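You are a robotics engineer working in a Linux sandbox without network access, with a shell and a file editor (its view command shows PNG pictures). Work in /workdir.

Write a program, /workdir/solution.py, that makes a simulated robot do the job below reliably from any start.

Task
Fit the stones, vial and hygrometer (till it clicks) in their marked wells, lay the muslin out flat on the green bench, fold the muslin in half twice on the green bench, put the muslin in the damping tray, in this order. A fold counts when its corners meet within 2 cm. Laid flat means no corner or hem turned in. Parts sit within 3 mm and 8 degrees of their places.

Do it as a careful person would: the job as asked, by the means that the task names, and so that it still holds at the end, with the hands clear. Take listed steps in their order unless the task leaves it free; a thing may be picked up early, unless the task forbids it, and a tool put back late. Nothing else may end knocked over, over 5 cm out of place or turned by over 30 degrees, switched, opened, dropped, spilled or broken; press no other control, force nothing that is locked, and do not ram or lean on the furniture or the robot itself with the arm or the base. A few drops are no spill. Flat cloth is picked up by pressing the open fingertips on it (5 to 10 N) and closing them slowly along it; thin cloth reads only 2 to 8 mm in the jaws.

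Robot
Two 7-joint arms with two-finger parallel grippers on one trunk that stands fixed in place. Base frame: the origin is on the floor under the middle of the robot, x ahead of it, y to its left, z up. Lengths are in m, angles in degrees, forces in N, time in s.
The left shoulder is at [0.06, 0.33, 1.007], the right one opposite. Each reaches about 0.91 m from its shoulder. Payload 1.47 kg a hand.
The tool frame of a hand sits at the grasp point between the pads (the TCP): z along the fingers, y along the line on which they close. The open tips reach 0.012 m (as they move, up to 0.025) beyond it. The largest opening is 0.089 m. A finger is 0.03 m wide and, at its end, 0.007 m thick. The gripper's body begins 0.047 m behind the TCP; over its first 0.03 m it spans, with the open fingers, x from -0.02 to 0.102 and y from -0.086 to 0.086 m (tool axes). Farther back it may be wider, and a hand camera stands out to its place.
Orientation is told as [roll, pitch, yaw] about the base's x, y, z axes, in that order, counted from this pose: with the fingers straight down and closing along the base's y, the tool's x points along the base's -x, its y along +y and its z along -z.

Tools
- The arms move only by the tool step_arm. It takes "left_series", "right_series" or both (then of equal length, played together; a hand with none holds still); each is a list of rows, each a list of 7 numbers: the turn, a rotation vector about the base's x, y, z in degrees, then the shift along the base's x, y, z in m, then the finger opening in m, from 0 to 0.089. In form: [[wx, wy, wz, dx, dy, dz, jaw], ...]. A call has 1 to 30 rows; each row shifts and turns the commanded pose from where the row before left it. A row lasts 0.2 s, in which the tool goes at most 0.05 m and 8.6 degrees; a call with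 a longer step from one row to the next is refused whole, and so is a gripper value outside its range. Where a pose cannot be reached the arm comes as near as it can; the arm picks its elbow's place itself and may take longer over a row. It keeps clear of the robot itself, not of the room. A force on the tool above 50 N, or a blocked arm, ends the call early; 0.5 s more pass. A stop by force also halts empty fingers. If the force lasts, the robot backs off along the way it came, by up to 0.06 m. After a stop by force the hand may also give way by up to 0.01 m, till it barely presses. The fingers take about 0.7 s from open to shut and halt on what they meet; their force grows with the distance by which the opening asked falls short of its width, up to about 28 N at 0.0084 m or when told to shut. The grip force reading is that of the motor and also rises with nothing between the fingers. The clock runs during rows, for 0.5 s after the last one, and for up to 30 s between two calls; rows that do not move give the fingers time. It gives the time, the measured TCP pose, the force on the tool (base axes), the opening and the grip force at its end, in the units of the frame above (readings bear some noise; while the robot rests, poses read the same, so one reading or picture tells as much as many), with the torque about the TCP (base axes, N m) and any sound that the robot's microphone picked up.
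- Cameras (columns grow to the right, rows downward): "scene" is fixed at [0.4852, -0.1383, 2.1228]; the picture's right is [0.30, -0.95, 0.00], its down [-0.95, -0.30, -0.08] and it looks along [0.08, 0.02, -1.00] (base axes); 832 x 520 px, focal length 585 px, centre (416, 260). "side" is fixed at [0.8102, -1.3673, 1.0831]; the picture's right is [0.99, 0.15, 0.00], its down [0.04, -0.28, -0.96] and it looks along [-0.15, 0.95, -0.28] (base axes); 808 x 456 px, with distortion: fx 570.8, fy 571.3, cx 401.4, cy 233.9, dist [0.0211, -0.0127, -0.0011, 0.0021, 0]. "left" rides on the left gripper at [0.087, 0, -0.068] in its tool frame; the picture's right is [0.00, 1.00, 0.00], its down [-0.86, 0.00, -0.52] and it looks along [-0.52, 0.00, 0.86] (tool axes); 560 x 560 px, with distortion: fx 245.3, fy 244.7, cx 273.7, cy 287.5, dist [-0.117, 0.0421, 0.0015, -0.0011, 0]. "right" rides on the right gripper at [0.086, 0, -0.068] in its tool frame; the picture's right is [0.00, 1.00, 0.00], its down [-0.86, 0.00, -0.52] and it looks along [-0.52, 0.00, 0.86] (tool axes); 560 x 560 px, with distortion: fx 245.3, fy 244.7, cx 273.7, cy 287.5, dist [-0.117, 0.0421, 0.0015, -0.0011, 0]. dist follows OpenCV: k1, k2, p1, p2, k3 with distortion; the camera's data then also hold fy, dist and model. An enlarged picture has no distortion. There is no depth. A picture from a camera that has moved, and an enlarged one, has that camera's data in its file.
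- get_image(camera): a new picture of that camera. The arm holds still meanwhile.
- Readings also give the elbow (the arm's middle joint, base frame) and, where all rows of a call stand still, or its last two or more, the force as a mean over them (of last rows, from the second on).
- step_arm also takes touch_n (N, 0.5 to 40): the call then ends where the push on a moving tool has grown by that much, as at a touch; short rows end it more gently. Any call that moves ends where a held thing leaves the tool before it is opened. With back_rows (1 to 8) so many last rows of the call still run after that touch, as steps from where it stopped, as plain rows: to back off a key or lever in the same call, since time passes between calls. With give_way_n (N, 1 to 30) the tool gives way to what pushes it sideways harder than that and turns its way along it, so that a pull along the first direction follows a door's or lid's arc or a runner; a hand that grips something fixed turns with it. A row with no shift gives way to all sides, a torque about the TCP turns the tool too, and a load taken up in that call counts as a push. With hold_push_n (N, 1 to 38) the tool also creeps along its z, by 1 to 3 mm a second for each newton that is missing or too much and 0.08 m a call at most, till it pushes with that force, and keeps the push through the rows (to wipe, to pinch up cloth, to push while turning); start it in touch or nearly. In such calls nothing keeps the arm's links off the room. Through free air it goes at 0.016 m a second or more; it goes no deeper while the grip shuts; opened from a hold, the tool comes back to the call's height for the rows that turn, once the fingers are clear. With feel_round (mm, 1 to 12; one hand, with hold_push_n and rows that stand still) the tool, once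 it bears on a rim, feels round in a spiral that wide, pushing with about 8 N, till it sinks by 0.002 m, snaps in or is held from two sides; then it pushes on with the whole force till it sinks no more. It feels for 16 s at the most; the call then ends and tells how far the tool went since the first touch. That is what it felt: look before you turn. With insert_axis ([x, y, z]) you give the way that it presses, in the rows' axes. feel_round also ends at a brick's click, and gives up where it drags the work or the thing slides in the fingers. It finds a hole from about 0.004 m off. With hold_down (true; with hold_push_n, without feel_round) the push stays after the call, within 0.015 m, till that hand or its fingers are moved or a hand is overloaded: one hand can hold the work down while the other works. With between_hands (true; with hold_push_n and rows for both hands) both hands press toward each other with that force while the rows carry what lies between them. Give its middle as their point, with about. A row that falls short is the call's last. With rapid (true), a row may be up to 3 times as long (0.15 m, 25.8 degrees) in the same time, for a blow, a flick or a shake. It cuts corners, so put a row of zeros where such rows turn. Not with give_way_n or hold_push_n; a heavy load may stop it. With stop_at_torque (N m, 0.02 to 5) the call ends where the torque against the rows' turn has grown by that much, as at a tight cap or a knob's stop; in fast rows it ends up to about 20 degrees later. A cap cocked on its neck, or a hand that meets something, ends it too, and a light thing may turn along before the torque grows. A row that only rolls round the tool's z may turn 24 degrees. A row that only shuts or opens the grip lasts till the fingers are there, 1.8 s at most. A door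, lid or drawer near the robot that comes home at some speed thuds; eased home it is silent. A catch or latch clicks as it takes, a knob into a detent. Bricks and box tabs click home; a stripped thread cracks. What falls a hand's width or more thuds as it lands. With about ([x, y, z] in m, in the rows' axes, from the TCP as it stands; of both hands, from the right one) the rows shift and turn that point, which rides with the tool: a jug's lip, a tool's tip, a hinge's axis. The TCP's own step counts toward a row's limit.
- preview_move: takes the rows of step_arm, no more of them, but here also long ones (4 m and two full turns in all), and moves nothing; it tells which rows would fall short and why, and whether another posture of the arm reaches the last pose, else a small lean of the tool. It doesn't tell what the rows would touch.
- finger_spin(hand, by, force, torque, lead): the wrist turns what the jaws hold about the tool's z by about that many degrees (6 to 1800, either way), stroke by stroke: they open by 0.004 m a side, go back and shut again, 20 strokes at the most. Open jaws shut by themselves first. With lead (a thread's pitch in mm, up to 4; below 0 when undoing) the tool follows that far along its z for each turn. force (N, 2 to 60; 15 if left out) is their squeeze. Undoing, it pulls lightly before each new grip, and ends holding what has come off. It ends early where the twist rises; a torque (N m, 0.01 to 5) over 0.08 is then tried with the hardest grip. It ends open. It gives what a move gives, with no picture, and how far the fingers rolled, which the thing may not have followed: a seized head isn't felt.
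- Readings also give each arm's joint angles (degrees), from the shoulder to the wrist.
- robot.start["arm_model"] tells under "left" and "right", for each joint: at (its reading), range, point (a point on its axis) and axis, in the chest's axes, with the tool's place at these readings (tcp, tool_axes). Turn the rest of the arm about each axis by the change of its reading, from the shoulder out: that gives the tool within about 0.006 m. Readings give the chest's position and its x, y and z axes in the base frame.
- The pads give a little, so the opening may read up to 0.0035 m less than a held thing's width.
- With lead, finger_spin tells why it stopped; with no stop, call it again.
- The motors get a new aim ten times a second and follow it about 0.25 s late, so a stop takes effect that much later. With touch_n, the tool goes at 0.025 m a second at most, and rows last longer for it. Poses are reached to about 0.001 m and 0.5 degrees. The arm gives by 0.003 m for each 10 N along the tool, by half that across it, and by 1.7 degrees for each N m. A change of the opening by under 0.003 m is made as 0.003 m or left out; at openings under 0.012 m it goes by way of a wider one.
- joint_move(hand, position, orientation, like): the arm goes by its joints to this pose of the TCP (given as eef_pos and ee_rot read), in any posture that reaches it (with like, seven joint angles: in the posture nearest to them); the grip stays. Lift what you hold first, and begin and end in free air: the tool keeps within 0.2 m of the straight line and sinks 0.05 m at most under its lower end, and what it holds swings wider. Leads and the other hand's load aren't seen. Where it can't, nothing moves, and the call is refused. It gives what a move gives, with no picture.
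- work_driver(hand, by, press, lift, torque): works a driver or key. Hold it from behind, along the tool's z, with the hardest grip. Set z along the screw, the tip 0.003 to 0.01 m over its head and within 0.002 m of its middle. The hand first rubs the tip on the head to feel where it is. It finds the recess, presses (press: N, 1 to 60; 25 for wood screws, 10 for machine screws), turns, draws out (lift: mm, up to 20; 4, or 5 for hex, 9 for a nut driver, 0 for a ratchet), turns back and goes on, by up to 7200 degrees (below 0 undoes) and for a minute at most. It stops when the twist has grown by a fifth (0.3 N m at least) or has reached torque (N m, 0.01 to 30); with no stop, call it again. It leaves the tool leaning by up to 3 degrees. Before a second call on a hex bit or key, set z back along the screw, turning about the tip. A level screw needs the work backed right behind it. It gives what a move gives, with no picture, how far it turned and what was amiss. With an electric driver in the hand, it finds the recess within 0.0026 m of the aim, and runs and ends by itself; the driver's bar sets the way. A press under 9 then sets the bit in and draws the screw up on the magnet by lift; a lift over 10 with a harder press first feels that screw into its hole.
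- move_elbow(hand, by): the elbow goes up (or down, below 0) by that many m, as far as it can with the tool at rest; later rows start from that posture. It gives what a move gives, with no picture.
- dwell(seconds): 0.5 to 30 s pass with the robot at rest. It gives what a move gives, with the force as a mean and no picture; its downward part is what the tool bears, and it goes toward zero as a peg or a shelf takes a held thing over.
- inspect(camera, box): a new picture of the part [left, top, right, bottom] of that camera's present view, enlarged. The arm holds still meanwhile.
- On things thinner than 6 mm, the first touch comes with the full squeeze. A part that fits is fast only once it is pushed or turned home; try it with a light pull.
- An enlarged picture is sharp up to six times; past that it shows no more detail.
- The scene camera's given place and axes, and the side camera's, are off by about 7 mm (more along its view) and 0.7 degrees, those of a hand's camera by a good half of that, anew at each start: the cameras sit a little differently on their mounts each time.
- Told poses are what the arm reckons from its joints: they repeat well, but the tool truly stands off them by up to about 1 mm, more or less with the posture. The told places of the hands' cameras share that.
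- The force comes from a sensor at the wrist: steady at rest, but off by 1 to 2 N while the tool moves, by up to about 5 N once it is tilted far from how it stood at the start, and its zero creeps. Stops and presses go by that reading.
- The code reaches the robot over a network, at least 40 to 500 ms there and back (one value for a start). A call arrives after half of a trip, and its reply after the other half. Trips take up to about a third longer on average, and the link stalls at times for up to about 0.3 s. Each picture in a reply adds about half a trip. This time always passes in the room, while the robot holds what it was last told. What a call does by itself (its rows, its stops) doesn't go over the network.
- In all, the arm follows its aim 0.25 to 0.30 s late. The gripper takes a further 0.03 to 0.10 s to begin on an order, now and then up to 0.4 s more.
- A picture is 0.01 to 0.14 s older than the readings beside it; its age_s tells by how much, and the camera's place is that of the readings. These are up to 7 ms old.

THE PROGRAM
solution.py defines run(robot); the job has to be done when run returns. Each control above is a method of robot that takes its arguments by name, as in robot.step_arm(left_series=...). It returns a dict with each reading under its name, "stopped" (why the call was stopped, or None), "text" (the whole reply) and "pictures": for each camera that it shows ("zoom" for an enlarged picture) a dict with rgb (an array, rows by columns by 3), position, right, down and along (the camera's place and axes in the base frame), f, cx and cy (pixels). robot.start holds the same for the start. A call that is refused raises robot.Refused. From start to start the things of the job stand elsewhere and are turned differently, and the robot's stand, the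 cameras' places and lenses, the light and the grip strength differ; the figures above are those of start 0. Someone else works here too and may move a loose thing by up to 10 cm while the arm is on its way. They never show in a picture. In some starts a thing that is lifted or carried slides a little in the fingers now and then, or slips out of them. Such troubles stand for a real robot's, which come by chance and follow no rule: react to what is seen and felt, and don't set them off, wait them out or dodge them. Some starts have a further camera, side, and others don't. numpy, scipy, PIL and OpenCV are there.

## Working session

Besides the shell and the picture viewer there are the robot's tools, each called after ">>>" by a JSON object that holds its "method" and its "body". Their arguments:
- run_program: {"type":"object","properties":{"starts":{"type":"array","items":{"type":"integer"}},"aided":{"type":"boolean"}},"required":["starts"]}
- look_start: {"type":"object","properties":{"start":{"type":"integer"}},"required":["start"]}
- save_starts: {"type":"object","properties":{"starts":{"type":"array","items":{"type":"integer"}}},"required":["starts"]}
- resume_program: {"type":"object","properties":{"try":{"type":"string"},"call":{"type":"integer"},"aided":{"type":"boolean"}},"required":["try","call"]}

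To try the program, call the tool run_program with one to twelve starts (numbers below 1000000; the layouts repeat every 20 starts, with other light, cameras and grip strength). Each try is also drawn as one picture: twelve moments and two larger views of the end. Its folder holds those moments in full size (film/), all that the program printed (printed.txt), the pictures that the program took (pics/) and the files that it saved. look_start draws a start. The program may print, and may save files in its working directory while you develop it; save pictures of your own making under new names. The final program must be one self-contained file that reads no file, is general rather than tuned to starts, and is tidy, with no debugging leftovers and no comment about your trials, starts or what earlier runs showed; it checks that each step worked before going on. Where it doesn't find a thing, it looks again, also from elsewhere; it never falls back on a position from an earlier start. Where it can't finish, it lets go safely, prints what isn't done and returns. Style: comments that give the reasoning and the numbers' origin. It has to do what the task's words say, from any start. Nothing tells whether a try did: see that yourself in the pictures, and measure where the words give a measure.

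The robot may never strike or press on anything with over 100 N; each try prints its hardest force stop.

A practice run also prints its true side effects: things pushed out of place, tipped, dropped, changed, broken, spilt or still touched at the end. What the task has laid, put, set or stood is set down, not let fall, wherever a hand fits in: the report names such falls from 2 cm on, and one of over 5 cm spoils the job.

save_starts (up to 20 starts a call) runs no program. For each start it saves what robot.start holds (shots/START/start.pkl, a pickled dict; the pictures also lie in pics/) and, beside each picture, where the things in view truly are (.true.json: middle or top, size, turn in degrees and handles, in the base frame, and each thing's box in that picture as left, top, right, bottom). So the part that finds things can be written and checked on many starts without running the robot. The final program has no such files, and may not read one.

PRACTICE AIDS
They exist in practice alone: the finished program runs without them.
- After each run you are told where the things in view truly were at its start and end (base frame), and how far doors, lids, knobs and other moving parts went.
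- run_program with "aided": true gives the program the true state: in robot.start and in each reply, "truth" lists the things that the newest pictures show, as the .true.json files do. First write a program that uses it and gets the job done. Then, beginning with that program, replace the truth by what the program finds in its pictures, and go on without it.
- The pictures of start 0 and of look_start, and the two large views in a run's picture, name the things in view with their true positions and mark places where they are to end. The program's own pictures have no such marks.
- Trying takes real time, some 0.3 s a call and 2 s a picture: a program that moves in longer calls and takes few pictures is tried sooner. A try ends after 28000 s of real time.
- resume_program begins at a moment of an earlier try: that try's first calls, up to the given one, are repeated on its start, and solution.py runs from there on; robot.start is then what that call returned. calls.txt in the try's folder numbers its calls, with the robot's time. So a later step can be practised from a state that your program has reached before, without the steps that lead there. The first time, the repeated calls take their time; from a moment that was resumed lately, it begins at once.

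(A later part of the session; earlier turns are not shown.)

```bash
cd /workdir; cat src/a_arms.py src/b_eyes.py
```

```text
import cv2
import numpy as np
from scipy import ndimage, optimize
from scipy.spatial.transform import Rotation

HANDS = ('left', 'right')
SHOULDER = {'left': np.array([0.06, 0.33, 1.007]), 'right': np.array([0.06, -0.33, 1.007])}
OPEN = 0.089
BENCH_Z = 0.73
FINGERS_DOWN = np.diag([-1.0, 1.0, -1.0])      # the tool's axes at roll = pitch = yaw = 0


class Failed(Exception):
    """A step of the job could not be finished."""


# ---------------------------------------------------------------- plane geometry

def unit(v):
    v = np.asarray(v, float)
    return v / max(np.linalg.norm(v), 1e-12)


def length(v):
    return np.linalg.norm(v, axis=-1)


def heading(v):
    return float(np.degrees(np.arctan2(v[1], v[0])))


def toward(degrees):
    a = np.radians(degrees)
    return np.stack([np.cos(a), np.sin(a)], -1)


def wrap(degrees):
    return (degrees + 180.0) % 360.0 - 180.0


def cross(a, b):
    return a[..., 0] * b[..., 1] - a[..., 1] * b[..., 0]


def left_of(v):
    return np.stack([-v[..., 1], v[..., 0]], -1)


def at_height(xy, z):
    xy = np.asarray(xy, float)
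    return np.concatenate([xy, np.broadcast_to(z, xy.shape[:-1])[..., None]], -1)


def other(hand):
    return 'left' if hand == 'right' else 'right'


# ---------------------------------------------------------------- moving the arms

def tip_length(jaw):
    """How far the fingertips reach beyond the TCP: they swing on an arc as they close."""
    return float(np.interp(jaw, [0, 0.015, 0.03, 0.05, 0.07, OPEN],
                           [0.0243, 0.0249, 0.0248, 0.0227, 0.0185, 0.012]))


class Pose:
    """Place of the TCP, yaw, lean and opening. The yaw is not wrapped, so that it also tells
    which way round the wrist turns. The lean points where the fingers point, in degrees."""

    def __init__(self, p, yaw, lean=(0, 0), jaw=0.0):
        self.p, self.yaw = np.array(p, float), float(yaw)
        self.lean, self.jaw = np.array(lean, float), float(jaw)

    @classmethod
    def from_axes(cls, p, axes, near_yaw, jaw):
        z = axes[:, 2]
        lean = unit(z[:2]) * np.degrees(np.arctan2(length(z[:2]), -z[2]))
        upright = Rotation.from_rotvec([-lean[1], lean[0], 0], degrees=True).as_matrix()
        yaw = heading((upright @ axes @ FINGERS_DOWN)[:, 0])
        return cls(p, near_yaw + wrap(yaw - near_yaw), lean, jaw)

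    @property
    def xy(self):
        return self.p[:2]

    @property
    def z(self):
        return self.p[2]

    @property
    def axes(self):
        lean = Rotation.from_rotvec([self.lean[1], -self.lean[0], 0], degrees=True)
        return (lean * Rotation.from_euler('z', self.yaw, degrees=True)).as_matrix() @ FINGERS_DOWN

    def but(self, p=None, xy=None, z=None, yaw=None, lean=None, jaw=None):
        p = np.array(self.p if p is None else p, float)
        if xy is not None:
            p[:2] = xy
        if z is not None:
            p[2] = z
        return Pose(p, self.yaw if yaw is None else yaw, self.lean if lean is None else lean,
                    self.jaw if jaw is None else jaw)

    def mix(self, to, t):
        return Pose(self.p + t * (to.p - self.p), self.yaw + t * (to.yaw - self.yaw),
                    self.lean + t * (to.lean - self.lean), self.jaw + t * (to.jaw - self.jaw))


def azimuth(hand, p):
    return heading(np.asarray(p)[:2] - SHOULDER[hand][:2])


def spare_reach(hand, pose):
    """By the arm model the wrist lies 0.247 m behind the TCP and 0.076 m toward the shoulder,
    and can get 0.649 m away from the shoulder."""
    z, d = pose.axes[:, 2], pose.p - SHOULDER[hand]
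    out = unit([d[0], d[1], 0])
    return 0.649 - length(d - 0.247 * z - 0.076 * unit(out - z * (out @ z)))


def leaned(hand, pose, way=None, most=60):
    """The pose, with the fingers leaning outward just so far that the arm reaches it."""
    way = unit(pose.xy - SHOULDER[hand][:2]) if way is None else np.asarray(way, float)
    for angle in np.arange(0, most + 0.1, 2.5):
        result = pose.but(lean=pose.lean + angle * way)
        if spare_reach(hand, result) >= 0.02:
            break
    return result


class Arms:
    """Turns poses into rows of step_arm and keeps track of what was commanded."""

    def __init__(self, robot):
        self.robot, self.reply, self.heard, self.cmd = robot, robot.start, '', {}
        for hand in HANDS:
            wrist = self.reply[hand + '_joint angles'][6] * (1 if hand == 'left' else -1)
            place, width = self.reply[hand + '_eef_pos'], self.width(hand)
            self.cmd[hand] = Pose.from_axes(place, self.axes(hand), azimuth(hand, place) + 180 + wrist,
                                            width if width > 0.01 else 0.0)

    def axes(self, hand):
        turn = Rotation.from_euler('xyz', self.reply[hand + '_ee_rot'], degrees=True)
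        return turn.as_matrix() @ FINGERS_DOWN

    def pose(self, hand):
        cmd = self.cmd[hand]
        return Pose.from_axes(self.reply[hand + '_eef_pos'], self.axes(hand), cmd.yaw, cmd.jaw)

    def width(self, hand):
        return self.reply[hand + '_width']

    def force(self, hand):
        return np.array(self.reply[hand + '_wrist_force'])

    def wrist_yaw(self, hand, places, yaw, period=180, near=None):
        """Of the yaws that equal this one but for the period, the one nearest to `near` that the
        wrist can hold at all the places. Its stop lies where the yaw equals the arm's azimuth."""
        azimuths = [azimuth(hand, p) for p in np.atleast_2d(places)]
        low, high = max(azimuths) + 12, min(azimuths) + 348
        near = self.cmd[hand].yaw if near is None else near
        options = yaw + period * np.arange(-8, 9)
        beyond = np.maximum(np.maximum(low - options, options - high), 0)
        return float(np.clip(options[np.argmin(1000 * beyond + abs(options - near))], low, high))

    def play(self, paths, **options):
        """One row for each pose of the paths. Returns why the robot stopped early, or None."""
        for first in range(0, len(next(iter(paths.values()))), 30):
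            series = {}
            for hand, path in paths.items():
                rows = series[hand + '_series'] = []
                for pose in path[first:first + 30]:
                    before, self.cmd[hand] = self.cmd[hand], pose
                    turn = Rotation.from_matrix(pose.axes @ before.axes.T).as_rotvec(degrees=True)
                    rows.append([float(v) for v in (*turn, *(pose.p - before.p), np.clip(pose.jaw, 0, OPEN))])
            self.reply = self.robot.step_arm(**series, **options)
            self.heard += self.reply['text']
            extra = [l for l in self.reply['text'].split('\n') if not l.startswith(('time', 'left_', 'right_', 'chest', 'stopped'))]  #DEV
            if extra: print('   TEXT', extra)  #DEV
            stopped = self.reply['stopped']
            for hand in paths:
                reached = self.pose(hand)
                if stopped or length(reached.p - self.cmd[hand].p) > 0.008 and 'hold_push_n' not in options:
                    if not stopped: print('   off', hand, (reached.p - self.cmd[hand].p).round(4))  #DEV
                    self.cmd[hand] = reached
                elif 'hold_push_n' in options:
                    # The tool has crept along its axis, and gives by 0.3 mm a newton.
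                    self.cmd[hand] = reached.but(p=reached.p + 0.0003 * options['hold_push_n'] * reached.axes[:, 2])
            if stopped:
                if 'touch_n' not in options: print('   STOP', stopped)  #DEV
                return stopped
        return None

    def go(self, goals, step=0.045, turn=8.0, rest=0, **options):
        """Moves the hands together through their goals (a pose or a list of poses each)."""
        goals = {h: g if isinstance(g, list) else [g] for h, g in goals.items()}
        paths = {h: [self.cmd[h]] for h in goals}
        for k in range(max(map(len, goals.values()))):
            legs = {h: (paths[h][-1], g[min(k, len(g) - 1)]) for h, g in goals.items()}
            rows = max(max(length(b.p - a.p) / step, (abs(b.yaw - a.yaw) + length(b.lean - a.lean)) / turn, 1)
                       for a, b in legs.values())
            rows = int(np.ceil(rows - 1e-9))
            for h, (a, b) in legs.items():
                paths[h] += [a.mix(b, (i + 1) / rows) for i in range(rows)]
        return self.play({h: path[1:] + [path[-1]] * rest for h, path in paths.items()}, **options)

    def point(self, hand, in_tool):
        """Where a point that rides with the tool is now."""
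        return self.pose(hand).p + self.axes(hand) @ in_tool

    def settle(self, hand, xy, in_tool=np.zeros(3)):
        """Brings that point over xy, taking out the millimetre or so by which the arm misses a pose."""
        for _ in range(3):
            miss = xy - self.point(hand, in_tool)[:2]
            if length(miss) > 0.00025:
                self.go({hand: self.cmd[hand].but(xy=self.cmd[hand].xy + miss)})

    def touch_down(self, hand, lowest, force=3, step=0.004):
        """Lowers the hand till it feels something. Returns whether it did."""
        return bool(self.go({hand: self.cmd[hand].but(z=lowest)}, step=step, touch_n=force))


# ---------------------------------------------------------------- cameras

CAMERA_IN_TOOL = np.array([0.087, 0, -0.068])
CAMERA_AXES = np.array([[0, 1, 0], [-0.855, 0, -0.519], [-0.519, 0, 0.855]])     # right, down, along


class View:
    """A hand camera's picture with its place. `mount` corrects the told place: a shift and a
    rotation vector, both in the tool's axes. `white` is the bench's tint in this camera."""

    def __init__(self, picture, tool, mount, white):
        self.picture, self.tool, self.white, self.rgb = picture, tool, white, picture['rgb']
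        tool_axes = tool.axes
        self.at = np.array(picture['position'], float) + tool_axes @ mount[:3]
        told = np.array([picture['right'], picture['down'], picture['along']], float)
        self.axes = told @ Rotation.from_rotvec(tool_axes @ mount[3:6]).as_matrix().T
        self.focal = np.array([picture['f'], picture.get('fy') or picture['f']])
        self.centre = np.array([picture['cx'], picture['cy']]) - 0.5    # array indices are pixel middles
        self.dist = np.zeros(5) if picture.get('dist') is None else np.array(picture['dist'], float)

    def mounted(self, mount):
        return View(self.picture, self.tool, mount, self.white)

    def pixel(self, points):
        c = (np.asarray(points, float) - self.at) @ self.axes.T
        x, y = np.moveaxis(np.clip(c[..., :2] / np.maximum(c[..., 2:], 1e-4), -3, 3), -1, 0)
        k1, k2, p1, p2, k3 = self.dist
        r = x * x + y * y
        g = 1 + r * (k1 + r * (k2 + r * k3))
        return self.centre + self.focal * np.stack([x * g + 2 * p1 * x * y + p2 * (r + 2 * x * x),
                                                    y * g + p1 * (r + 2 * y * y) + 2 * p2 * x * y], -1)

    def holds(self, pixels, margin=1):
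        size = np.array(self.rgb.shape[1::-1])
        return np.all((pixels >= margin) & (pixels <= size - 1 - margin), -1)

    def hit(self, pixels, z):
        """Where the pixels' rays meet the level plane at height z."""
        seen = ((np.asarray(pixels, float) - self.centre) / self.focal).reshape(-1, 1, 2)
        ideal = cv2.undistortPointsIter(seen, np.eye(3), self.dist, None, None, (cv2.TERM_CRITERIA_COUNT, 20, 0))
        rays = at_height(ideal.reshape(np.shape(pixels)), 1.0) @ self.axes
        return self.at[:2] + rays[..., :2] * (z - self.at[2]) / rays[..., 2:]

    def cast(self, points, z):
        """Where points in space appear on the level plane at height z."""
        rays = np.asarray(points, float) - self.at
        return self.at[:2] + rays[..., :2] * (z - self.at[2]) / rays[..., 2:]


class Map:
    """A square of the bench as seen from straight above: columns along x, rows along y."""

    def __init__(self, centre, half, cell):
        self.origin, self.cell = np.asarray(centre, float)[:2] - half, cell
        self.size = int(round(2 * half / cell))
        steps = np.arange(self.size)
        self.places = self.xy(np.stack(np.meshgrid(steps, steps), -1))

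    def xy(self, cells):
        return self.origin + np.asarray(cells, float) * self.cell

    def cells(self, xy):
        return (np.asarray(xy, float) - self.origin) / self.cell

    def draw(self, view, z):
        """The view laid on the plane at height z, and where it has anything to show."""
        pixels = view.pixel(at_height(self.places, z)).astype(np.float32)
        return cv2.remap(view.rgb, pixels[..., 0], pixels[..., 1], cv2.INTER_LINEAR), view.holds(pixels)

    def tints(self, view, z, blur=1.0):
        """How much warmer and yellower than the bench each place looks, and where that can be
        told: inside the picture, and not on the black fingers."""
        image, shown = self.draw(view, z)
        warm, yellow, light = tints(image, blur)
        return warm - view.white[0], yellow - view.white[1], shown & (light > view.white[2] - 1.0)

    def region(self, polygon):
        mask = np.zeros((self.size, self.size), np.uint8)
        return cv2.fillPoly(mask, [np.round(self.cells(polygon) * 16).astype(np.int32)], 1, shift=4) > 0

    def outlines(self, mask):
        """Outer outlines of the mask's blobs, the largest first."""
        found = cv2.findContours(mask.astype(np.uint8), cv2.RETR_EXTERNAL, cv2.CHAIN_APPROX_NONE)[0]
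        return [self.xy(c[:, 0]) for c in sorted(found, key=cv2.contourArea, reverse=True)]


def sample(image, pixels):
    return ndimage.map_coordinates(image, [pixels[..., 1], pixels[..., 0]], order=1, mode='nearest')


def tints(rgb, blur):
    """Logarithms of red over green, of green over blue, and of the brightest of the three. The
    two ratios stay the same in light and shadow; a colour cast only adds a constant to them."""
    red, green, blue = np.moveaxis(np.log(cv2.GaussianBlur(rgb.astype(np.float32), (0, 0), blur) + 4), -1, 0)
    return red - green, green - blue, np.maximum(np.maximum(red, green), blue)


def area(outline):
    return abs(np.sum(cross(outline, np.roll(outline, -1, 0)))) / 2


def hull(points):
    return cv2.convexHull(np.asarray(points, np.float32))[:, 0].astype(float)


def depth_in(polygon, xy):
    """Distance from the polygon's outline: above zero inside it."""
    return cv2.pointPolygonTest(np.asarray(polygon, np.float32), (float(xy[0]), float(xy[1])), True)


class Eyes:
    """The two hand cameras. Only they are used: no arm hides their view, and their mounts can be measured."""

    def __init__(self, arms):
        self.arms, self.mount, self.white = arms, {hand: np.zeros(6) for hand in HANDS}, {}

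    def look(self, hand, box=None):
        robot = self.arms.robot
        reply = robot.get_image(camera=hand) if box is None else robot.inspect(camera=hand, box=list(box))
        self.truth = reply.get('truth')  #DEV
        picture = reply['pictures'][hand if box is None else 'zoom']
        if hand not in self.white:
            # Under any colour cast the bench is the one large thing with green above red and blue.
            warm, yellow, light = tints(picture['rgb'], 1.5)
            green = (warm < -0.07) & (yellow > 0.02) & (light > np.log(50))
            if green.mean() < 0.03:
                raise Failed('the green bench is not in view')
            self.white[hand] = [np.median(values[green]) for values in (warm, yellow, light)]
        return View(picture, self.arms.pose(hand), self.mount[hand], self.white[hand])

    def zoom(self, hand, point, half):
        """An enlarged picture of what lies within `half` of the point."""
        picture, tool = self.arms.robot.start['pictures'][hand], self.arms.pose(hand)
        told = dict(picture, position=tool.p + tool.axes @ CAMERA_IN_TOOL)
        told.update(zip(('right', 'down', 'along'), CAMERA_AXES @ tool.axes.T))
        view = View(told, tool, self.mount[hand], None)
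        size = len(view.rgb)
        reach = np.clip(view.focal[0] * half / ((point - view.at) @ view.axes[2]), size / 12, size / 2)
        middle = np.clip(view.pixel(point), reach, size - reach)
        return self.look(hand, [int(v) for v in (*middle - reach, *middle + reach)])

    def pose_to_see(self, hand, camera, target, yaw=None):
        """Pose with the camera at a place, looking 12 degrees off the fingers' direction at the
        target, which then lies in the middle of what the gripper leaves free of the picture."""
        camera = np.asarray(camera, float)
        yaw = azimuth(hand, camera) + 180 if yaw is None else yaw
        sight, wanted = np.array([-np.sin(np.radians(12)), 0, np.cos(np.radians(12))]), unit(target - camera)
        lean = optimize.least_squares(lambda v: Pose(camera, yaw, v).axes @ sight - wanted, [0.1, 0.1]).x
        pose = Pose(camera, yaw, lean, OPEN)
        return leaned(hand, pose.but(p=camera - pose.axes @ CAMERA_IN_TOOL))

    def mount_by_fingers(self, hand, views):
        """Shifts the camera till the fully open fingers' known outline lies on their dark image."""
        view = views[0].mounted(np.zeros(6))
        axes = view.tool.axes
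        grey = ndimage.gaussian_filter(np.mean([v.rgb[..., 1] for v in views], 0), 1.0)
        points, normals = [], []
        for side in (-1, 1):
            y = side * self.arms.width(hand) / 2
            edge = view.tool.p + np.array([[0.015, y + side * 0.006, 0.012], [0.015, y, 0.012],
                                           [-0.015, y, 0.012], [-0.015, y, -0.008]]) @ axes.T
            for a, b, count in zip(edge, edge[1:], (6, 10, 10)):
                points += [a + t * (b - a) for t in np.linspace(0.2, 0.8, count)]
                normals += [side * left_of(unit(view.pixel(b) - view.pixel(a)))] * count
        points, normals = np.array(points), np.array(normals)

        def cost(shift):
            pixels = view.pixel(points - (shift @ axes.T)[..., None, :])
            near_out, near_in, far_out, far_in = (sample(grey, pixels + k * normals) for k in (1, -1, 3, -3))
            return -np.mean(np.clip((near_out - near_in) / (far_out + far_in + 10), -0.3, 0.3), -1)

        steps = np.linspace(-0.012, 0.012, 25)
        grid = np.stack(np.meshgrid(steps, steps, steps), -1).reshape(-1, 3)
        start = grid[np.argmin(cost(grid))]
        simplex = np.vstack([start, start + 0.0005 * np.eye(3)])
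        best = optimize.minimize(cost, start, method='Nelder-Mead', options=dict(initial_simplex=simplex, xatol=2e-5))
        self.mount[hand] = np.r_[best.x, 0, 0, 0]
        print('fingers', hand, (best.x * 1e3).round(1), round(-best.fun, 2))  #DEV
```

```bash
cd /workdir; cat src/d_parts.py src/e_bench.py src/f_fit.py; cat dev/run.py dev/log.py
```

```text
# ---------------------------------------------------------------- stones, vial and hygrometer

class Part:
    """A round part. It is found by a coloured cylinder: the stone itself, the vial's cap, the
    hygrometer's brass case. `band` is that cylinder's radius and its lower and upper height.
    The fingertips go down to `grip` above its foot."""

    def __init__(self, name, diameter, height, grip, band, colour, arc=180):
        self.name, self.diameter, self.height, self.grip = name, diameter, height, grip
        self.band, self.colour, self.arc = band, colour, arc

    def sightings(self, view, centre, half, floor):
        """Each blob of the part's colour as (place, misfit), taken to stand upright on the floor."""
        radius, low, high = self.band
        plan = Map(centre, half, half / 250)
        warm, yellow, shown = plan.tints(view, floor + high)
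        coloured = (self.colour(warm, yellow) & shown).astype(np.uint8)
        shrink = (view.at[2] - floor - high) / (view.at[2] - floor - low)
        found = []
        for outline in plan.outlines(cv2.morphologyEx(coloured, cv2.MORPH_CLOSE, np.ones((5, 5), np.uint8))):
            if not 0.3 < area(hull(outline)) / (np.pi * radius ** 2) < 4:
                continue
            ways = toward(heading(view.at[:2] - outline.mean(0)) + np.linspace(-self.arc, self.arc, 37))
            reach = (outline @ ways.T).max(0)

            def misfit(x):
                foot = view.cast([*x[:2], floor + low], floor + high)
                return np.maximum(ways @ x[:2] + radius, ways @ foot + radius * shrink) + x[2] - reach

            fit = optimize.least_squares(misfit, [*outline.mean(0), 0], loss='soft_l1', f_scale=0.0005, x_scale=1e-3)
            found.append((fit.x[:2], np.percentile(abs(fit.fun), 80) + max(abs(fit.x[2]) - 0.001, 0), fit.x[2]))
        return found


# The colour limits lie halfway between the tray's tints and the part's. The hygrometer's thin far
# rim fades in bright light, so only the half of its outline that faces the camera is used.
STONE = Part('stone', 0.032, 0.024, 0.014, (0.0155, 0, 0.024), lambda w, y: (w > 0.42) & (w > y + 0.2))
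VIAL = Part('vial', 0.026, 0.074, 0.034, (0.0095, 0.06, 0.074), lambda w, y: y < -0.3)
HYGROMETER = Part('hygrometer', 0.046, 0.022, 0.014, (0.0215, 0, 0.022),
                  lambda w, y: (y > 0.15) & (w > 0.15) & (w < y + 0.25), arc=90)


# ---------------------------------------------------------------- the workplace

class Workplace:
    """What all steps share: the arms, the cameras, and where the bench and the tray are."""

    def __init__(self, robot):
        self.arms = Arms(robot)
        self.eyes = Eyes(self.arms)
        self.bench = self.tray = None

    def survey(self):
        """Each camera looks down on its half of the bench from three places."""
        arms, eyes = self.arms, self.eyes
        views = {hand: [eyes.look(hand)] for hand in HANDS}
        arms.go({hand: arms.cmd[hand].but(xy=SHOULDER[hand][:2] + [0.38, 0], z=1.1, jaw=OPEN) for hand in HANDS})
        for x, y, turn in ((0.42, 0.36, 110), (0.58, 0.33, 180)):
            goals = {}
            for hand, side in zip(HANDS, (1, -1)):
                target = np.array([x, side * y, BENCH_Z])
                goals[hand] = eyes.pose_to_see(hand, target + [0, 0, 0.55], target, 180 + side * (turn - 180))
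            arms.go(goals)
            for hand in HANDS:
                views[hand].append(eyes.look(hand))
        plan = Map((0.65, -0.15), 0.9, 0.004)
        green = np.zeros((plan.size, plan.size), bool)
        for hand in HANDS:
            eyes.mount_by_fingers(hand, views[hand])
            views[hand] = [view.mounted(eyes.mount[hand]) for view in views[hand]]
            for view in views[hand]:
                warm, yellow, shown = plan.tints(view, BENCH_Z)
                green |= shown & (abs(warm) < 0.09) & (abs(yellow) < 0.12)
        green = cv2.morphologyEx(green.astype(np.uint8), cv2.MORPH_OPEN, np.ones((7, 7), np.uint8))
        self.bench = hull(plan.outlines(green)[0])
        cv2.imwrite('bench.png', np.hstack([cv2.polylines(plan.draw(v, BENCH_Z)[0], [plan.cells(self.bench).astype(np.int32)], True, (255, 0, 0)) for h in HANDS for v in views[h][1:]])[..., ::-1])  #DEV
        self.tray = next(filter(None, map(spot_tray, views['right'][::-1] + views['left'][::-1])), None)
        if self.tray is None:
            raise Failed('the tray was not found')

    def view_from(self, hand, camera, target, yaw=None):
        """Takes the camera there, well above everything on the bench, and looks."""
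        pose, now = self.eyes.pose_to_see(hand, camera, target, yaw), self.arms.cmd[hand]
        self.arms.go({hand: [now.but(z=max(now.z, min(pose.z, 0.88))), pose]})
        return self.eyes.look(hand)

    def track_tray(self, view):
        """Updates the tray's place from the view. Returns whether it shows the tray."""
        tray = self.tray.fitted(view)
        if tray is None:
            tray = spot_tray(view)
            tray = tray and tray.fitted(view)
        self.tray = tray or self.tray
        return tray is not None

    def tray_views(self):
        """Views of the tray and what lies round it, from one side after another."""
        for u, v, height in ((0, 0.08, 0.3), (0, -0.12, 0.32), (0.1, 0.1, 0.48), (-0.1, -0.1, 0.48)):
            target = np.array([*self.tray.xy([u, v]), STRIP_Z])
            yaw = self.arms.wrist_yaw('right', target, self.tray.yaw)
            view = self.view_from('right', target + [0, 0, height], target, yaw)
            if self.track_tray(view):
                yield view

    def see_tray(self):
        view = next(self.tray_views(), None)
        if view is None:
            raise Failed('the tray was not found')
        return view

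    def calibrate(self):
        """The wells leave half a millimetre of play, so the right camera's mount is measured on
        the strip: from several heights, sides and yaws, which tell its shifts from its tilts."""
        hand = 'right'
        for _ in range(3):
            views, trays = [], []
            middle = np.array([*self.tray.xy([0, 0.12]), STRIP_Z])
            yaw = self.arms.wrist_yaw(hand, middle, self.tray.yaw)
            spin = 1 if yaw - azimuth(hand, middle) < 180 else -1
            for u, v, height, turn in ((0, 0, 0.32, 150), (0, 0, 0.2, 90), (0.08, 0.03, 0.2, 0), (-0.08, 0.03, 0.2, 0)):
                target = middle + [*np.array([u, v]) @ self.tray.frame, 0]
                view = self.view_from(hand, target + [0, 0, height], target, yaw + spin * turn)
                tray = spot_tray(view)
                tray = tray and tray.fitted(view, free_height=True)
                if tray:
                    views.append(view)
                    trays.append(tray)
            if len(views) >= 3:
                mount, tray, misfit = mount_by_tray(views, trays, self.eyes.mount[hand])
                print('mount', len(views), (mount[:3] * 1e3).round(1), np.degrees(mount[3:]).round(2), round(misfit * 1e3, 2), tray.centre.round(4), round(tray.yaw, 1))  #DEV
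                if misfit < 0.0008:
                    self.eyes.mount[hand], self.tray = mount, tray
                    return
            self.see_tray()
        raise Failed('the wells could not be measured')


class Fitter:
    """Puts the parts in their wells with the right hand. The fingers close across the row of
    wells, where no neighbour is in their way. A well's floor is level with the bay's."""

    def __init__(self, place):
        self.place, self.arms, self.eyes = place, place.arms, place.eyes

    def move(self, goals, **options):
        return self.arms.go({'right': goals}, **options)

    def tell(self, tag, part):  #DEV
        self.eyes.look('right'); T = self.eyes.truth or []  #DEV
        p = self.arms.pose('right'); T = [t for t in T if part.name in t['name']]  #DEV
        t = min(T, key=lambda t: length(np.array(t['centre'][:2]) - p.xy)) if T else {}  #DEV
        print(tag, 't', self.arms.reply['time'], p.p, 'w', self.arms.width('right'), 'F', self.arms.force('right'), [t.get(k) for k in ('centre', 'tilt', 'yaw')])  #DEV

    def holds(self, part):
        return self.arms.width('right') > part.diameter - 0.008

    def find(self, part, well):
        """Where the next such part stands. One in or by this well comes first; earlier wells are done."""
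        for view in self.place.tray_views():
            tray = self.place.tray
            for view in (self.eyes.zoom('right', at_height(tray.centre, BAY_Z), 0.19), view):
                found = []
                for floor in (BAY_Z, BENCH_Z):
                    for xy, misfit, bias in part.sightings(view, tray.centre, 0.3, floor):
                        on_bench = tray.floor_at(xy) == BENCH_Z
                        if floor == BAY_Z: print('   seen', part.name, np.round(tray.frame @ (xy - tray.centre), 4), round(misfit * 1e3, 1), round(bias * 1e3, 1))  #DEV
                        done = any(length(xy - tray.well(k)) < 0.012 for k in range(well))
                        near = depth_in(self.place.bench, xy) > 0 and depth_in(tray.outline(), xy) > -0.13
                        if misfit < 0.004 and on_bench == (floor == BENCH_Z) and near and not done:
                            found.append(xy)
                if found:
                    return min(found, key=lambda xy: length(xy - tray.well(well)))
        raise Failed(f'no upright {part.name} was found')

    def close_look(self, part, xy, floor, limit):
        """The part's place from an enlarged picture, if it stands within the limit of xy."""
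        view = self.eyes.zoom('right', at_height(xy, floor + np.mean(part.band[1:])), 0.045)
        seen = part.sightings(view, xy, 0.055, floor)
        print('   near', [((((s[0] - xy) @ toward(self.arms.cmd['right'].yaw + np.array([0, 90])).T) * 1e3).round(1).tolist(), round(float(s[1]) * 1e3, 1), round(float(s[2]) * 1e3, 1)) for s in seen][:2])  #DEV
        return next((s[0] for s in seen if s[1] < 0.004 and length(s[0] - xy) < limit), None)

    def pick(self, part, xy, well):
        """Grips the part. Returns the middle of its foot in the tool's axes, or None if it has gone."""
        arms, tray = self.arms, self.place.tray
        floor, jaw = tray.floor_at(xy), part.diameter + 0.018
        yaw = arms.wrist_yaw('right', [xy, tray.well(well)], tray.yaw)
        hover = Pose([*xy, max(floor + part.height + 0.012 + tip_length(jaw), 0.8)], yaw, jaw=jaw)
        self.move([hover.but(z=0.88), hover])
        xy = self.close_look(part, xy, floor, 0.015)
        if xy is None:
            return None
        arms.settle('right', xy)
        grip = arms.cmd['right'].but(z=floor + part.grip + tip_length(part.diameter))
        if self.move(grip, step=0.005, touch_n=4):
            return None
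        self.move(grip.but(jaw=part.diameter + 0.004))
        self.move(grip.but(jaw=part.diameter - 0.012), rest=1)
        self.tell('gripped', part)  #DEV
        # The part and later the well are seen from the same side and distance, so that what is
        # left of the camera's error is the same for both.
        xy = self.close_look(part, arms.pose('right').xy, floor, 0.006) if self.holds(part) else None
        return None if xy is None else (at_height(xy, floor) - arms.pose('right').p) @ arms.axes('right')

    def carry(self, xy, foot):
        """Takes the part over xy, low enough that it would stay upright if it slipped."""
        over = self.arms.cmd['right'].but(z=RIM_Z + 0.008 + foot[2])
        return self.move(over, step=0.02) or self.move(over.but(xy=xy), step=0.03)

    def insert(self, part, well, foot):
        """Lowers the held part into the well. Returns whether it sank in."""
        arms, place = self.arms, self.place
        for _ in range(3):
            target = place.tray.well(well)
            if self.carry(target, foot) or not self.holds(part):
                print('LOST', part.name)  #DEV
                return False
            self.tell('over', part)  #DEV
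            place.track_tray(self.eyes.look('right'))
            if length(place.tray.well(well) - target) < 0.005:
                break
        self.move(arms.cmd['right'].but(z=STRIP_Z + 0.005 + foot[2]), step=0.02)
        expected = arms.point('right', foot)
        if self.close_look(part, expected[:2], expected[2], 0.0015) is None:
            print('SLID', part.name)  #DEV
            return False
        place.tray = place.tray.fitted(self.eyes.look('right')) or place.tray
        print('   well moved', ((place.tray.well(well) - target) * 1e3).round(1))  #DEV
        arms.settle('right', place.tray.well(well), foot)
        arms.touch_down('right', BAY_Z - 0.004 + foot[2], force=3, step=0.002)
        F = toward(arms.cmd['right'].yaw + np.array([0, 90])).T  #DEV
        self.tell('touch %.4f %s' % (arms.point('right', foot)[2], ((arms.point('right', foot)[:2] - place.tray.well(well)) @ F * 1e3).round(1)), part)  #DEV
        if arms.point('right', foot)[2] > STRIP_Z - 0.004 and self.holds(part):
            arms.play({'right': [arms.cmd['right']] * 5}, hold_push_n=8, feel_round=2)
            self.tell('felt %.4f' % arms.point('right', foot)[2], part)  #DEV
        tr = place.tray.fitted(self.eyes.look('right'))  #DEV
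        if tr: print('resid', part.name, ((arms.point('right', foot)[:2] - tr.well(well)) @ F * 1e3).round(1), 'drag', ((tr.well(well) - place.tray.well(well)) @ F * 1e3).round(1))  #DEV
        return abs(arms.point('right', foot)[2] - BAY_Z) < 0.003

    def put_back(self, part, xy, foot):
        """A part that has shifted in the fingers rights itself when it is stood in the bay again."""
        if self.holds(part) and not self.carry(xy, foot):
            self.arms.touch_down('right', BAY_Z - 0.01 + foot[2], force=3, step=0.003)

    def let_go(self, part):
        pose = self.arms.pose('right').but(jaw=part.diameter + 0.014)
        self.move(pose, rest=2)
        self.move(pose.but(z=max(pose.z, STRIP_Z + part.height + 0.035)), step=0.02)

    def press_home(self, part, well):
        """Presses on the part with the shut fingertips; their height tells whether it is seated."""
        arms = self.arms
        seated = BAY_Z + part.height + tip_length(0)
        pose = arms.cmd['right'].but(xy=self.place.tray.well(well), z=seated + 0.02, jaw=0)
        self.move([pose.but(z=max(pose.z, arms.cmd['right'].z)), pose], rest=2)
        arms.touch_down('right', seated - 0.006, force=4, step=0.002)
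        self.tell('top %.4f' % (arms.pose('right').z - seated), part)  #DEV
        if part is HYGROMETER:
            for push in (12, 18, 25):
                arms.heard = ''
                arms.play({'right': [arms.cmd['right']] * 6}, hold_push_n=push)
                self.tell('push %d %.4f %s' % (push, arms.pose('right').z - seated, 'click' in arms.heard), part)  #DEV
                if 'click' in arms.heard:
                    print(arms.reply['text'][-300:], list(arms.reply))  #DEV
                    break
            self.move(pose)
            arms.touch_down('right', seated - 0.006, force=4, step=0.002)
            self.tell('top %.4f' % (arms.pose('right').z - seated), part)  #DEV
        home = abs(arms.pose('right').z - seated) < 0.002
        self.move(pose)
        return home

    def fit(self, part, well):
        for _ in range(6):
            xy = self.find(part, well)
            if length(xy - self.place.tray.well(well)) < 0.003 and self.press_home(part, well):
                return
            foot = self.pick(part, xy, well)
            sunk = foot is not None and self.insert(part, well, foot)
            if foot is not None and not sunk:
                self.put_back(part, self.place.tray.xy([0, 0.03]), foot)
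            self.let_go(part)
            if sunk and self.press_home(part, well):
                return
            print('RETRY', part.name)  #DEV
        raise Failed(f'the {part.name} would not go into its well')

    def run(self):
        for well, part in enumerate((STONE, STONE, STONE, VIAL, HYGROMETER)):
            self.fit(part, well)


def run(robot):
    place = Workplace(robot)
    place.survey()
    place.calibrate()
    Fitter(place).run()
    place.see_tray()
import pickle, builtins
_LOG = open('log.txt', 'w')
def print(*a, **k):
    builtins.print(*a, file=_LOG, flush=True)
def keep(name, obj):
    pickle.dump(obj, open(name + '.pkl', 'wb'))
```

```bash
cd /workdir; for s in 21 22; do echo == $s; grep -v TEXT runs/011_start$s/log.txt | grep -v seen | cut -c1-190 | head -60; done; cat src/c_tray.py
```

```text
== 21
fingers left [-0.3  3.1  3.3] 0.27
fingers right [ 1.4  1.  -4.7] 0.22
   spot 0.97
   spot 1.16
   fit 269 0.99 0.19
   spot 1.04
   fit 270 1.0 0.1
   spot 1.12
   fit 266 0.98 0.11
   spot 0.88
   fit 206 1.0 0.12
mount 4 [ 1.7  0.5 -6. ] [ 0.03  0.06 -0.45] 0.23 [ 0.4173 -0.4523] -0.8
   fit 268 0.99 0.17
   near [([-1.0, -0.4], 0.2, -0.3)]
gripped t 49.9 [ 0.3634 -0.4248  0.7771] w 0.032 F [0.2 0.2 0.2] [[0.363, -0.425, 0.749], 0, 179.0]
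   near [([-0.4, 0.8], 0.9, -0.4)]
over t 54.3 [ 0.3255 -0.3191  0.8096] w 0.032 F [ 0.1  0.  -0.5] [[0.325, -0.319, 0.781], 0, 179.0]
   fit 172 1.0 0.1
   near [([0.3, -0.1], 1.2, -0.3)]
   fit 160 0.99 0.1
   well moved [-0.4  0.6]
touch 0.7469 [0.3 0.7] t 61.3 [ 0.3221 -0.3196  0.787 ] w 0.032 F [-0.2  0.   0.8] [[0.321, -0.32, 0.759], 0, 179.0]
   STOP stopped in row 5 (right hand): it sank and bears again, or is held from two sides; the commanded pose is now the measured one
felt 0.7376 t 65.2 [ 0.3244 -0.3195  0.7777] w 0.032 F [-0.3  0.2  1.1] [[0.324, -0.319, 0.75], 2, 179.0]
   fit 141 0.99 0.16
resid stone [-2.2  0.6] drag [-0.1 -0.1]
top 0.0002 t 73.5 [ 0.3235 -0.3202  0.7855] w 0.0 F [0.1 0.5 0.5] [[0.324, -0.32, 0.749], 0, 179.0]
   fit 258 0.98 0.19
   near [([-0.7, -0.3], 0.2, -0.3)]
gripped t 87.4 [ 0.3625 -0.4925  0.7753] w 0.032 F [0.2 0.3 0.3] [[0.362, -0.492, 0.749], 0, 180.0]
   near [([-0.2, 0.2], 0.6, -0.4)]
over t 91.2 [ 0.3675 -0.3201  0.8058] w 0.032 F [ 0.4  0.  -0.4] [[0.367, -0.32, 0.78], 0, 180.0]
   fit 163 0.99 0.11
   near [([13.3, -1.0], 8.9, 6.5)]
SLID stone
RETRY stone
   fit 259 0.98 0.21
   near [([-0.5, -0.6], 0.2, -0.3)]
gripped t 113.5 [ 0.4176 -0.4211  0.7754] w 0.032 F [0.2 0.2 0.2] [[0.417, -0.421, 0.749], 0, 180.0]
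   near [([-0.5, -0.0], 0.4, -0.5)]
over t 117.1 [ 0.3669 -0.3205  0.806 ] w 0.032 F [ 0.5  0.3 -0.7] [[0.366, -0.321, 0.78], 0, 180.0]
   fit 165 0.99 0.1
   near [([13.0, -0.8], 8.6, 6.4)]
SLID stone
RETRY stone
   fit 257 0.96 0.17
   near [([-0.8, -0.5], 0.3, -0.3)]
gripped t 137.4 [ 0.4158 -0.4209  0.7756] w 0.032 F [0.1 0.6 0.5] [[0.416, -0.421, 0.749], 0, 180.0]
   near [([-1.3, 0.2], 0.7, -0.5)]
over t 140.9 [ 0.3677 -0.3209  0.8063] w 0.032 F [ 0.3 -0.1 -0.7] [[0.368, -0.32, 0.78], 0, 180.0]
   fit 165 0.99 0.1
   near [([13.7, -0.9], 9.2, 6.9)]
SLID stone
RETRY stone
   fit 259 0.97 0.2
   near [([-0.5, -0.6], 0.2, -0.3)]
gripped t 163.3 [ 0.4191 -0.4215  0.7755] w 0.032 F [0.  0.1 0.2] [[0.418, -0.421, 0.749], 0, 180.0]
   near [([-0.3, -0.1], 0.3, -0.6)]
over t 166.8 [ 0.3665 -0.3211  0.8066] w 0.032 F [ 0.2  0.2 -0.5] [[0.366, -0.321, 0.78], 0, 180.0]
   fit 166 0.97 0.11
== 22
fingers left [-0.9 -2.8 -1.8] 0.28
fingers right [-2.1 -5.1  4.7] 0.24
   spot 1.12
   spot 1.19
   fit 270 1.0 0.15
   spot 1.19
   fit 270 1.0 0.12
   spot 0.69
   fit 175 1.0 0.09
   spot 1.1
   fit 270 1.0 0.1
mount 4 [-2.  -5.6  3.7] [-0.04  0.13 -0.22] 0.19 [ 0.374  -0.4415] 187.7
   fit 270 1.0 0.14
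   near [([-1.6, -1.4], 0.3, -0.3)]
gripped t 39.8 [ 0.4328 -0.4587  0.7766] w 0.0321 F [-0.1  0.2  0.4] [[0.432, -0.459, 0.749], 0, 8.0]
   near [([-0.2, -1.2], 0.5, -0.3)]
over t 42.5 [ 0.4861 -0.5598  0.8081] w 0.0321 F [ 0.2  0.3 -0.3] [[0.485, -0.56, 0.78], 0, 8.0]
   fit 166 0.89 0.23
   near [([0.4, -0.7], 0.4, -0.3)]
   fit 169 0.86 0.28
   well moved [-0.9  1.3]
touch 0.7470 [0.7 0. ] t 47.9 [ 0.4848 -0.5596  0.7866] w 0.0321 F [ 0.1 -0.1  0.6] [[0.484, -0.56, 0.759], 0, 8.0]
felt 0.7431 t 65.2 [ 0.484  -0.5604  0.7827] w 0.0321 F [3.8 2.  9.3] [[0.481, -0.561, 0.756], 19, 9.0]
   fit 162 0.91 0.21
resid stone [2.  0.6] drag [-0.5  0.1]
RETRY stone
   fit 270 0.99 0.14
   near [([-1.0, -1.5], 0.2, -0.3)]
gripped t 83.2 [ 0.3758 -0.4688  0.7759] w 0.0321 F [-0.3  0.3  0.7] [[0.374, -0.469, 0.749], 0, 8.0]
   near [([0.3, -1.5], 0.2, -0.4)]
over t 86.3 [ 0.4865 -0.5583  0.8062] w 0.0321 F [0.2 0.5 0.1] [[0.485, -0.559, 0.779], 0, 8.0]
   fit 169 0.86 0.19
   near [([0.2, -0.1], 0.3, -0.3)]
   fit 171 0.85 0.25
   well moved [-0.9  1.3]
touch 0.7472 [0.5 0.3] t 91.5 [ 0.4856 -0.5599  0.7861] w 0.0321 F [0.1 0.2 0.3] [[0.484, -0.56, 0.759], 0, 8.0]
felt 0.7432 t 108.8 [ 0.4854 -0.5598  0.7821] w 0.0321 F [0.3 0.8 8.9] [[0.482, -0.56, 0.756], 17, 7.0]
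   fit 172 0.85 0.23
resid stone [1.  0.2] drag [-0.2 -0. ]
RETRY stone
   fit 270 0.99 0.13
   near [([-1.0, -1.8], 0.2, -0.3)]
gripped t 128.6 [ 0.3777 -0.4688  0.7753] w 0.0321 F [-0.1  0.   0.6] [[0.376, -0.469, 0.749], 0, 8.0]
   near [([0.4, -1.7], 0.5, -0.3)]
over t 131.7 [ 0.4865 -0.56    0.8057] w 0.0321 F [ 0.   0.4 -0.3] [[0.485, -0.561, 0.779], 0, 8.0]
   fit 164 0.9 0.21
   near [([0.3, 0.6], 2.1, -0.0)]
   fit 162 0.9 0.25
   well moved [-1.1  1.6]
touch 0.7473 [-0.2  0.2] t 137.0 [ 0.4863 -0.56    0.7856] w 0.0321 F [0.7 0.3 0.1] [[0.485, -0.561, 0.759], 0, 8.0]
felt 0.7418 t 154.3 [ 0.4876 -0.5586  0.7801] w 0.0321 F [ 4.2 -0.6  9. ] [[0.484, -0.56, 0.754], 21, 8.0]
   fit 159 0.78 0.31
resid stone [-1.8 -1.4] drag [0.9 0.5]
RETRY stone
   fit 270 1.0 0.16
   near [([-1.4, -1.6], 0.2, -0.3)]
gripped t 174.2 [ 0.3751 -0.4668  0.7756] w 0.0321 F [-0.1  0.4  0.8] [[0.374, -0.467, 0.749], 0, 9.0]
   near [([-0.6, -1.4], 0.2, -0.5)]
over t 177.2 [ 0.4851 -0.5607  0.8058] w 0.0321 F [0.5 0.1 0. ] [[0.484, -0.561, 0.779], 0, 9.0]
   fit 168 0.85 0.29


# ---------------------------------------------------------------- the tray

# The tray's own measures, in its frame: u along the row of wells, v from the bay toward the wells.
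TRAY_HALF = np.array([0.12, 0.165])
RIM_Z, STRIP_Z, BAY_Z = 0.76, 0.746, 0.737
WELL_U, WELL_V = (-0.096, -0.052, -0.008, 0.035, 0.088), 0.131     # STONE three times, WATER, METER
WELL_RADIUS = (0.0165, 0.0165, 0.0165, 0.0135, 0.0235)
LABEL_V, LABEL_HALF = 0.098, np.array([0.019, 0.007])
BAY_MIDDLE, BAY_HALF = np.array([0, -0.043]), 0.114
SQUARE = np.array([[-1.0, -1.0], [1, -1], [1, 1], [-1, 1]])


def strip_edges():
    """Points on the edges of the wells, the labels and the strip; normals toward the brighter side."""
    points, normals = [], []

    def line(a, b, count, normal):
        points.extend(np.linspace(a, b, count + 2)[1:-1])
        normals.extend([normal] * count)

    around = toward(np.arange(0, 360, 15))
    for u, radius in zip(WELL_U, WELL_RADIUS):
        points.extend([u, WELL_V] + radius * around)
        normals.extend(around)
        label = [u, LABEL_V] + LABEL_HALF * SQUARE
        for k, count in enumerate((7, 4, 7, 4)):
            line(label[k], label[(k + 1) % 4], count, toward(90 * k - 90))
    u, v = TRAY_HALF
    line([-u, v], [u, v], 24, [0, -1])
    line([-u, 0.095], [-u, v], 8, [1, 0])
    line([u, 0.095], [u, v], 8, [-1, 0])
    return np.array(points), np.array(normals, float)


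STRIP_POINTS, STRIP_NORMALS = strip_edges()


class Tray:
    """The tray's pose. `bleed` is how far bright areas spread over dark ones in the picture."""

    def __init__(self, x, y, yaw, bleed=0.0, z=STRIP_Z):
        self.centre, self.yaw, self.bleed, self.z = np.array([x, y]), yaw, bleed, z
        self.frame = toward(np.array([yaw, yaw + 90]))

    def xy(self, local):
        return self.centre + np.asarray(local, float) @ self.frame

    def well(self, index):
        return self.xy([WELL_U[index], WELL_V])

    def outline(self, margin=0.0):
        return self.xy((TRAY_HALF + margin) * SQUARE)

    def floor_at(self, xy):
        """Height of what a part stands on there."""
        u, v = self.frame @ (xy - self.centre)
        if abs(u) > TRAY_HALF[0] or abs(v) > TRAY_HALF[1]:
            return BENCH_Z
        return BAY_Z if v < BAY_MIDDLE[1] + BAY_HALF else STRIP_Z

    def edges_seen(self, view, span):
        """Searches across each edge of the strip for the steepest rise in red."""
        across = np.linspace(-span, span, 41)
        probes = self.xy(STRIP_POINTS[:, None] + STRIP_NORMALS[:, None] * across[:, None])
        pixels = view.pixel(at_height(probes, self.z))
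        red = sample(ndimage.gaussian_filter(view.rgb[..., 0].astype(float), 0.6), pixels)
        best = ndimage.gaussian_filter1d(red, max(1.0, 0.008 / span), axis=1, order=1).argmax(1)
        rows = np.arange(len(red))
        bright = red[:, -10:].mean(1)
        clear = (bright > 1.15 * red[:, :20].min(1)) & (bright > 0.5 * np.percentile(bright, 90))
        good = clear & (best > 2) & (best < 38) & view.holds(pixels).all(1)
        return np.flatnonzero(good), pixels[rows, best][good]

    def misfit(self, view, edges):
        which, pixels = edges
        local = (view.hit(pixels, self.z) - self.centre) @ self.frame.T
        return np.sum((local - STRIP_POINTS[which]) * STRIP_NORMALS[which], 1) + self.bleed

    def fitted(self, view, free_height=False):
        """This tray moved onto its edges in the view, or None if they aren't there."""
        tray = self
        for span in (0.005, 0.003, 0.002):
            edges = tray.edges_seen(view, span)
            if len(edges[0]) < 40:
                return None
            start = [*tray.centre, tray.yaw, 0.0] + [tray.z] * free_height
            fit = optimize.least_squares(lambda x: Tray(*x).misfit(view, edges), start, loss='cauchy',
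                                         f_scale=span / 5, x_scale=[1e-3, 1e-3, 0.5, 1e-3, 1e-3][:len(start)])
            tray = Tray(*fit.x)
        on_edge = abs(fit.fun) < 0.0007
        print('   fit', len(on_edge), on_edge.mean().round(2), (np.median(abs(fit.fun)) * 1e3).round(2))  #DEV
        return tray if on_edge.sum() >= 40 and on_edge.mean() > 0.7 else None


def spot_tray(view):
    """Searches the whole view for the row of five blue labels on a pale tray. Good to about 3 mm."""
    plan, stencil = Map(view.hit([view.centre[0], 190], STRIP_Z), 0.6, 0.003), Map((0, 0), 0.24, 0.003)
    warm, yellow, shown = plan.tints(view, STRIP_Z, 0.6)
    # Against the bench the tray's tints are +0.20 and -0.11, the labels' about -0.05 and -0.55.
    bluish = (np.clip((-yellow - warm - 0.05) / 0.35, 0, 1) * shown).astype(np.float32)
    pale = (np.clip((warm - 0.06) / 0.08, 0, 1) * shown).astype(np.float32)

    def contrast(feature, inner, outer):
        outer = outer & ~inner
        kernel = (inner / inner.sum() - outer / outer.sum()).astype(np.float32)
        return cv2.filter2D(feature, -1, kernel, borderType=cv2.BORDER_CONSTANT)

    def best_at(yaw):
        tray = Tray(0, 0, yaw)
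        labels = np.any([stencil.region(tray.xy([u, LABEL_V] + (LABEL_HALF - 0.0015) * SQUARE)) for u in WELL_U], 0)
        strip = stencil.region(tray.xy([0, LABEL_V] + [0.12, 0.02] * SQUARE))
        body = stencil.region(tray.outline()) & ~labels
        score = contrast(bluish, labels, strip) + 0.5 * contrast(pale, body, stencil.region(tray.outline(0.03)))
        row, column = np.unravel_index(score.argmax(), score.shape)
        return score.max(), Tray(*plan.xy([column, row]), yaw)

    rough = max(map(best_at, range(0, 360, 6)), key=lambda found: found[0])[1]
    score, tray = max(map(best_at, rough.yaw + np.arange(-4, 4.1)), key=lambda found: found[0])
    print('   spot', round(float(score), 2))  #DEV
    return tray if score > 0.5 else None


def mount_by_tray(views, trays, mount):
    """The camera mount that makes all views agree on one tray. Returns mount, tray and misfit."""
    x = np.r_[mount, trays[0].centre, trays[0].yaw, 0.0]
    for _ in range(2):
        edges = [tray.edges_seen(view, 0.002) for view, tray in zip(views, trays)]

        def misfits(x):
            found = [Tray(*x[6:]).misfit(view.mounted(x[:6]), e) for view, e in zip(views, edges)]
            # A weak pull toward the fingers' estimate holds what the views leave open.
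            return np.concatenate(found + [(x[:6] - mount) * [0.2, 0.2, 0.2, 0.06, 0.06, 0.06]])

        fit = optimize.least_squares(misfits, x, loss='soft_l1', f_scale=0.0003, x_scale=[1e-3] * 8 + [0.1, 1e-3])
        x = fit.x
        views, trays = [view.mounted(x[:6]) for view in views], [Tray(*x[6:])] * len(views)
    return x[:6], trays[0], np.percentile(abs(fit.fun), 70)
```

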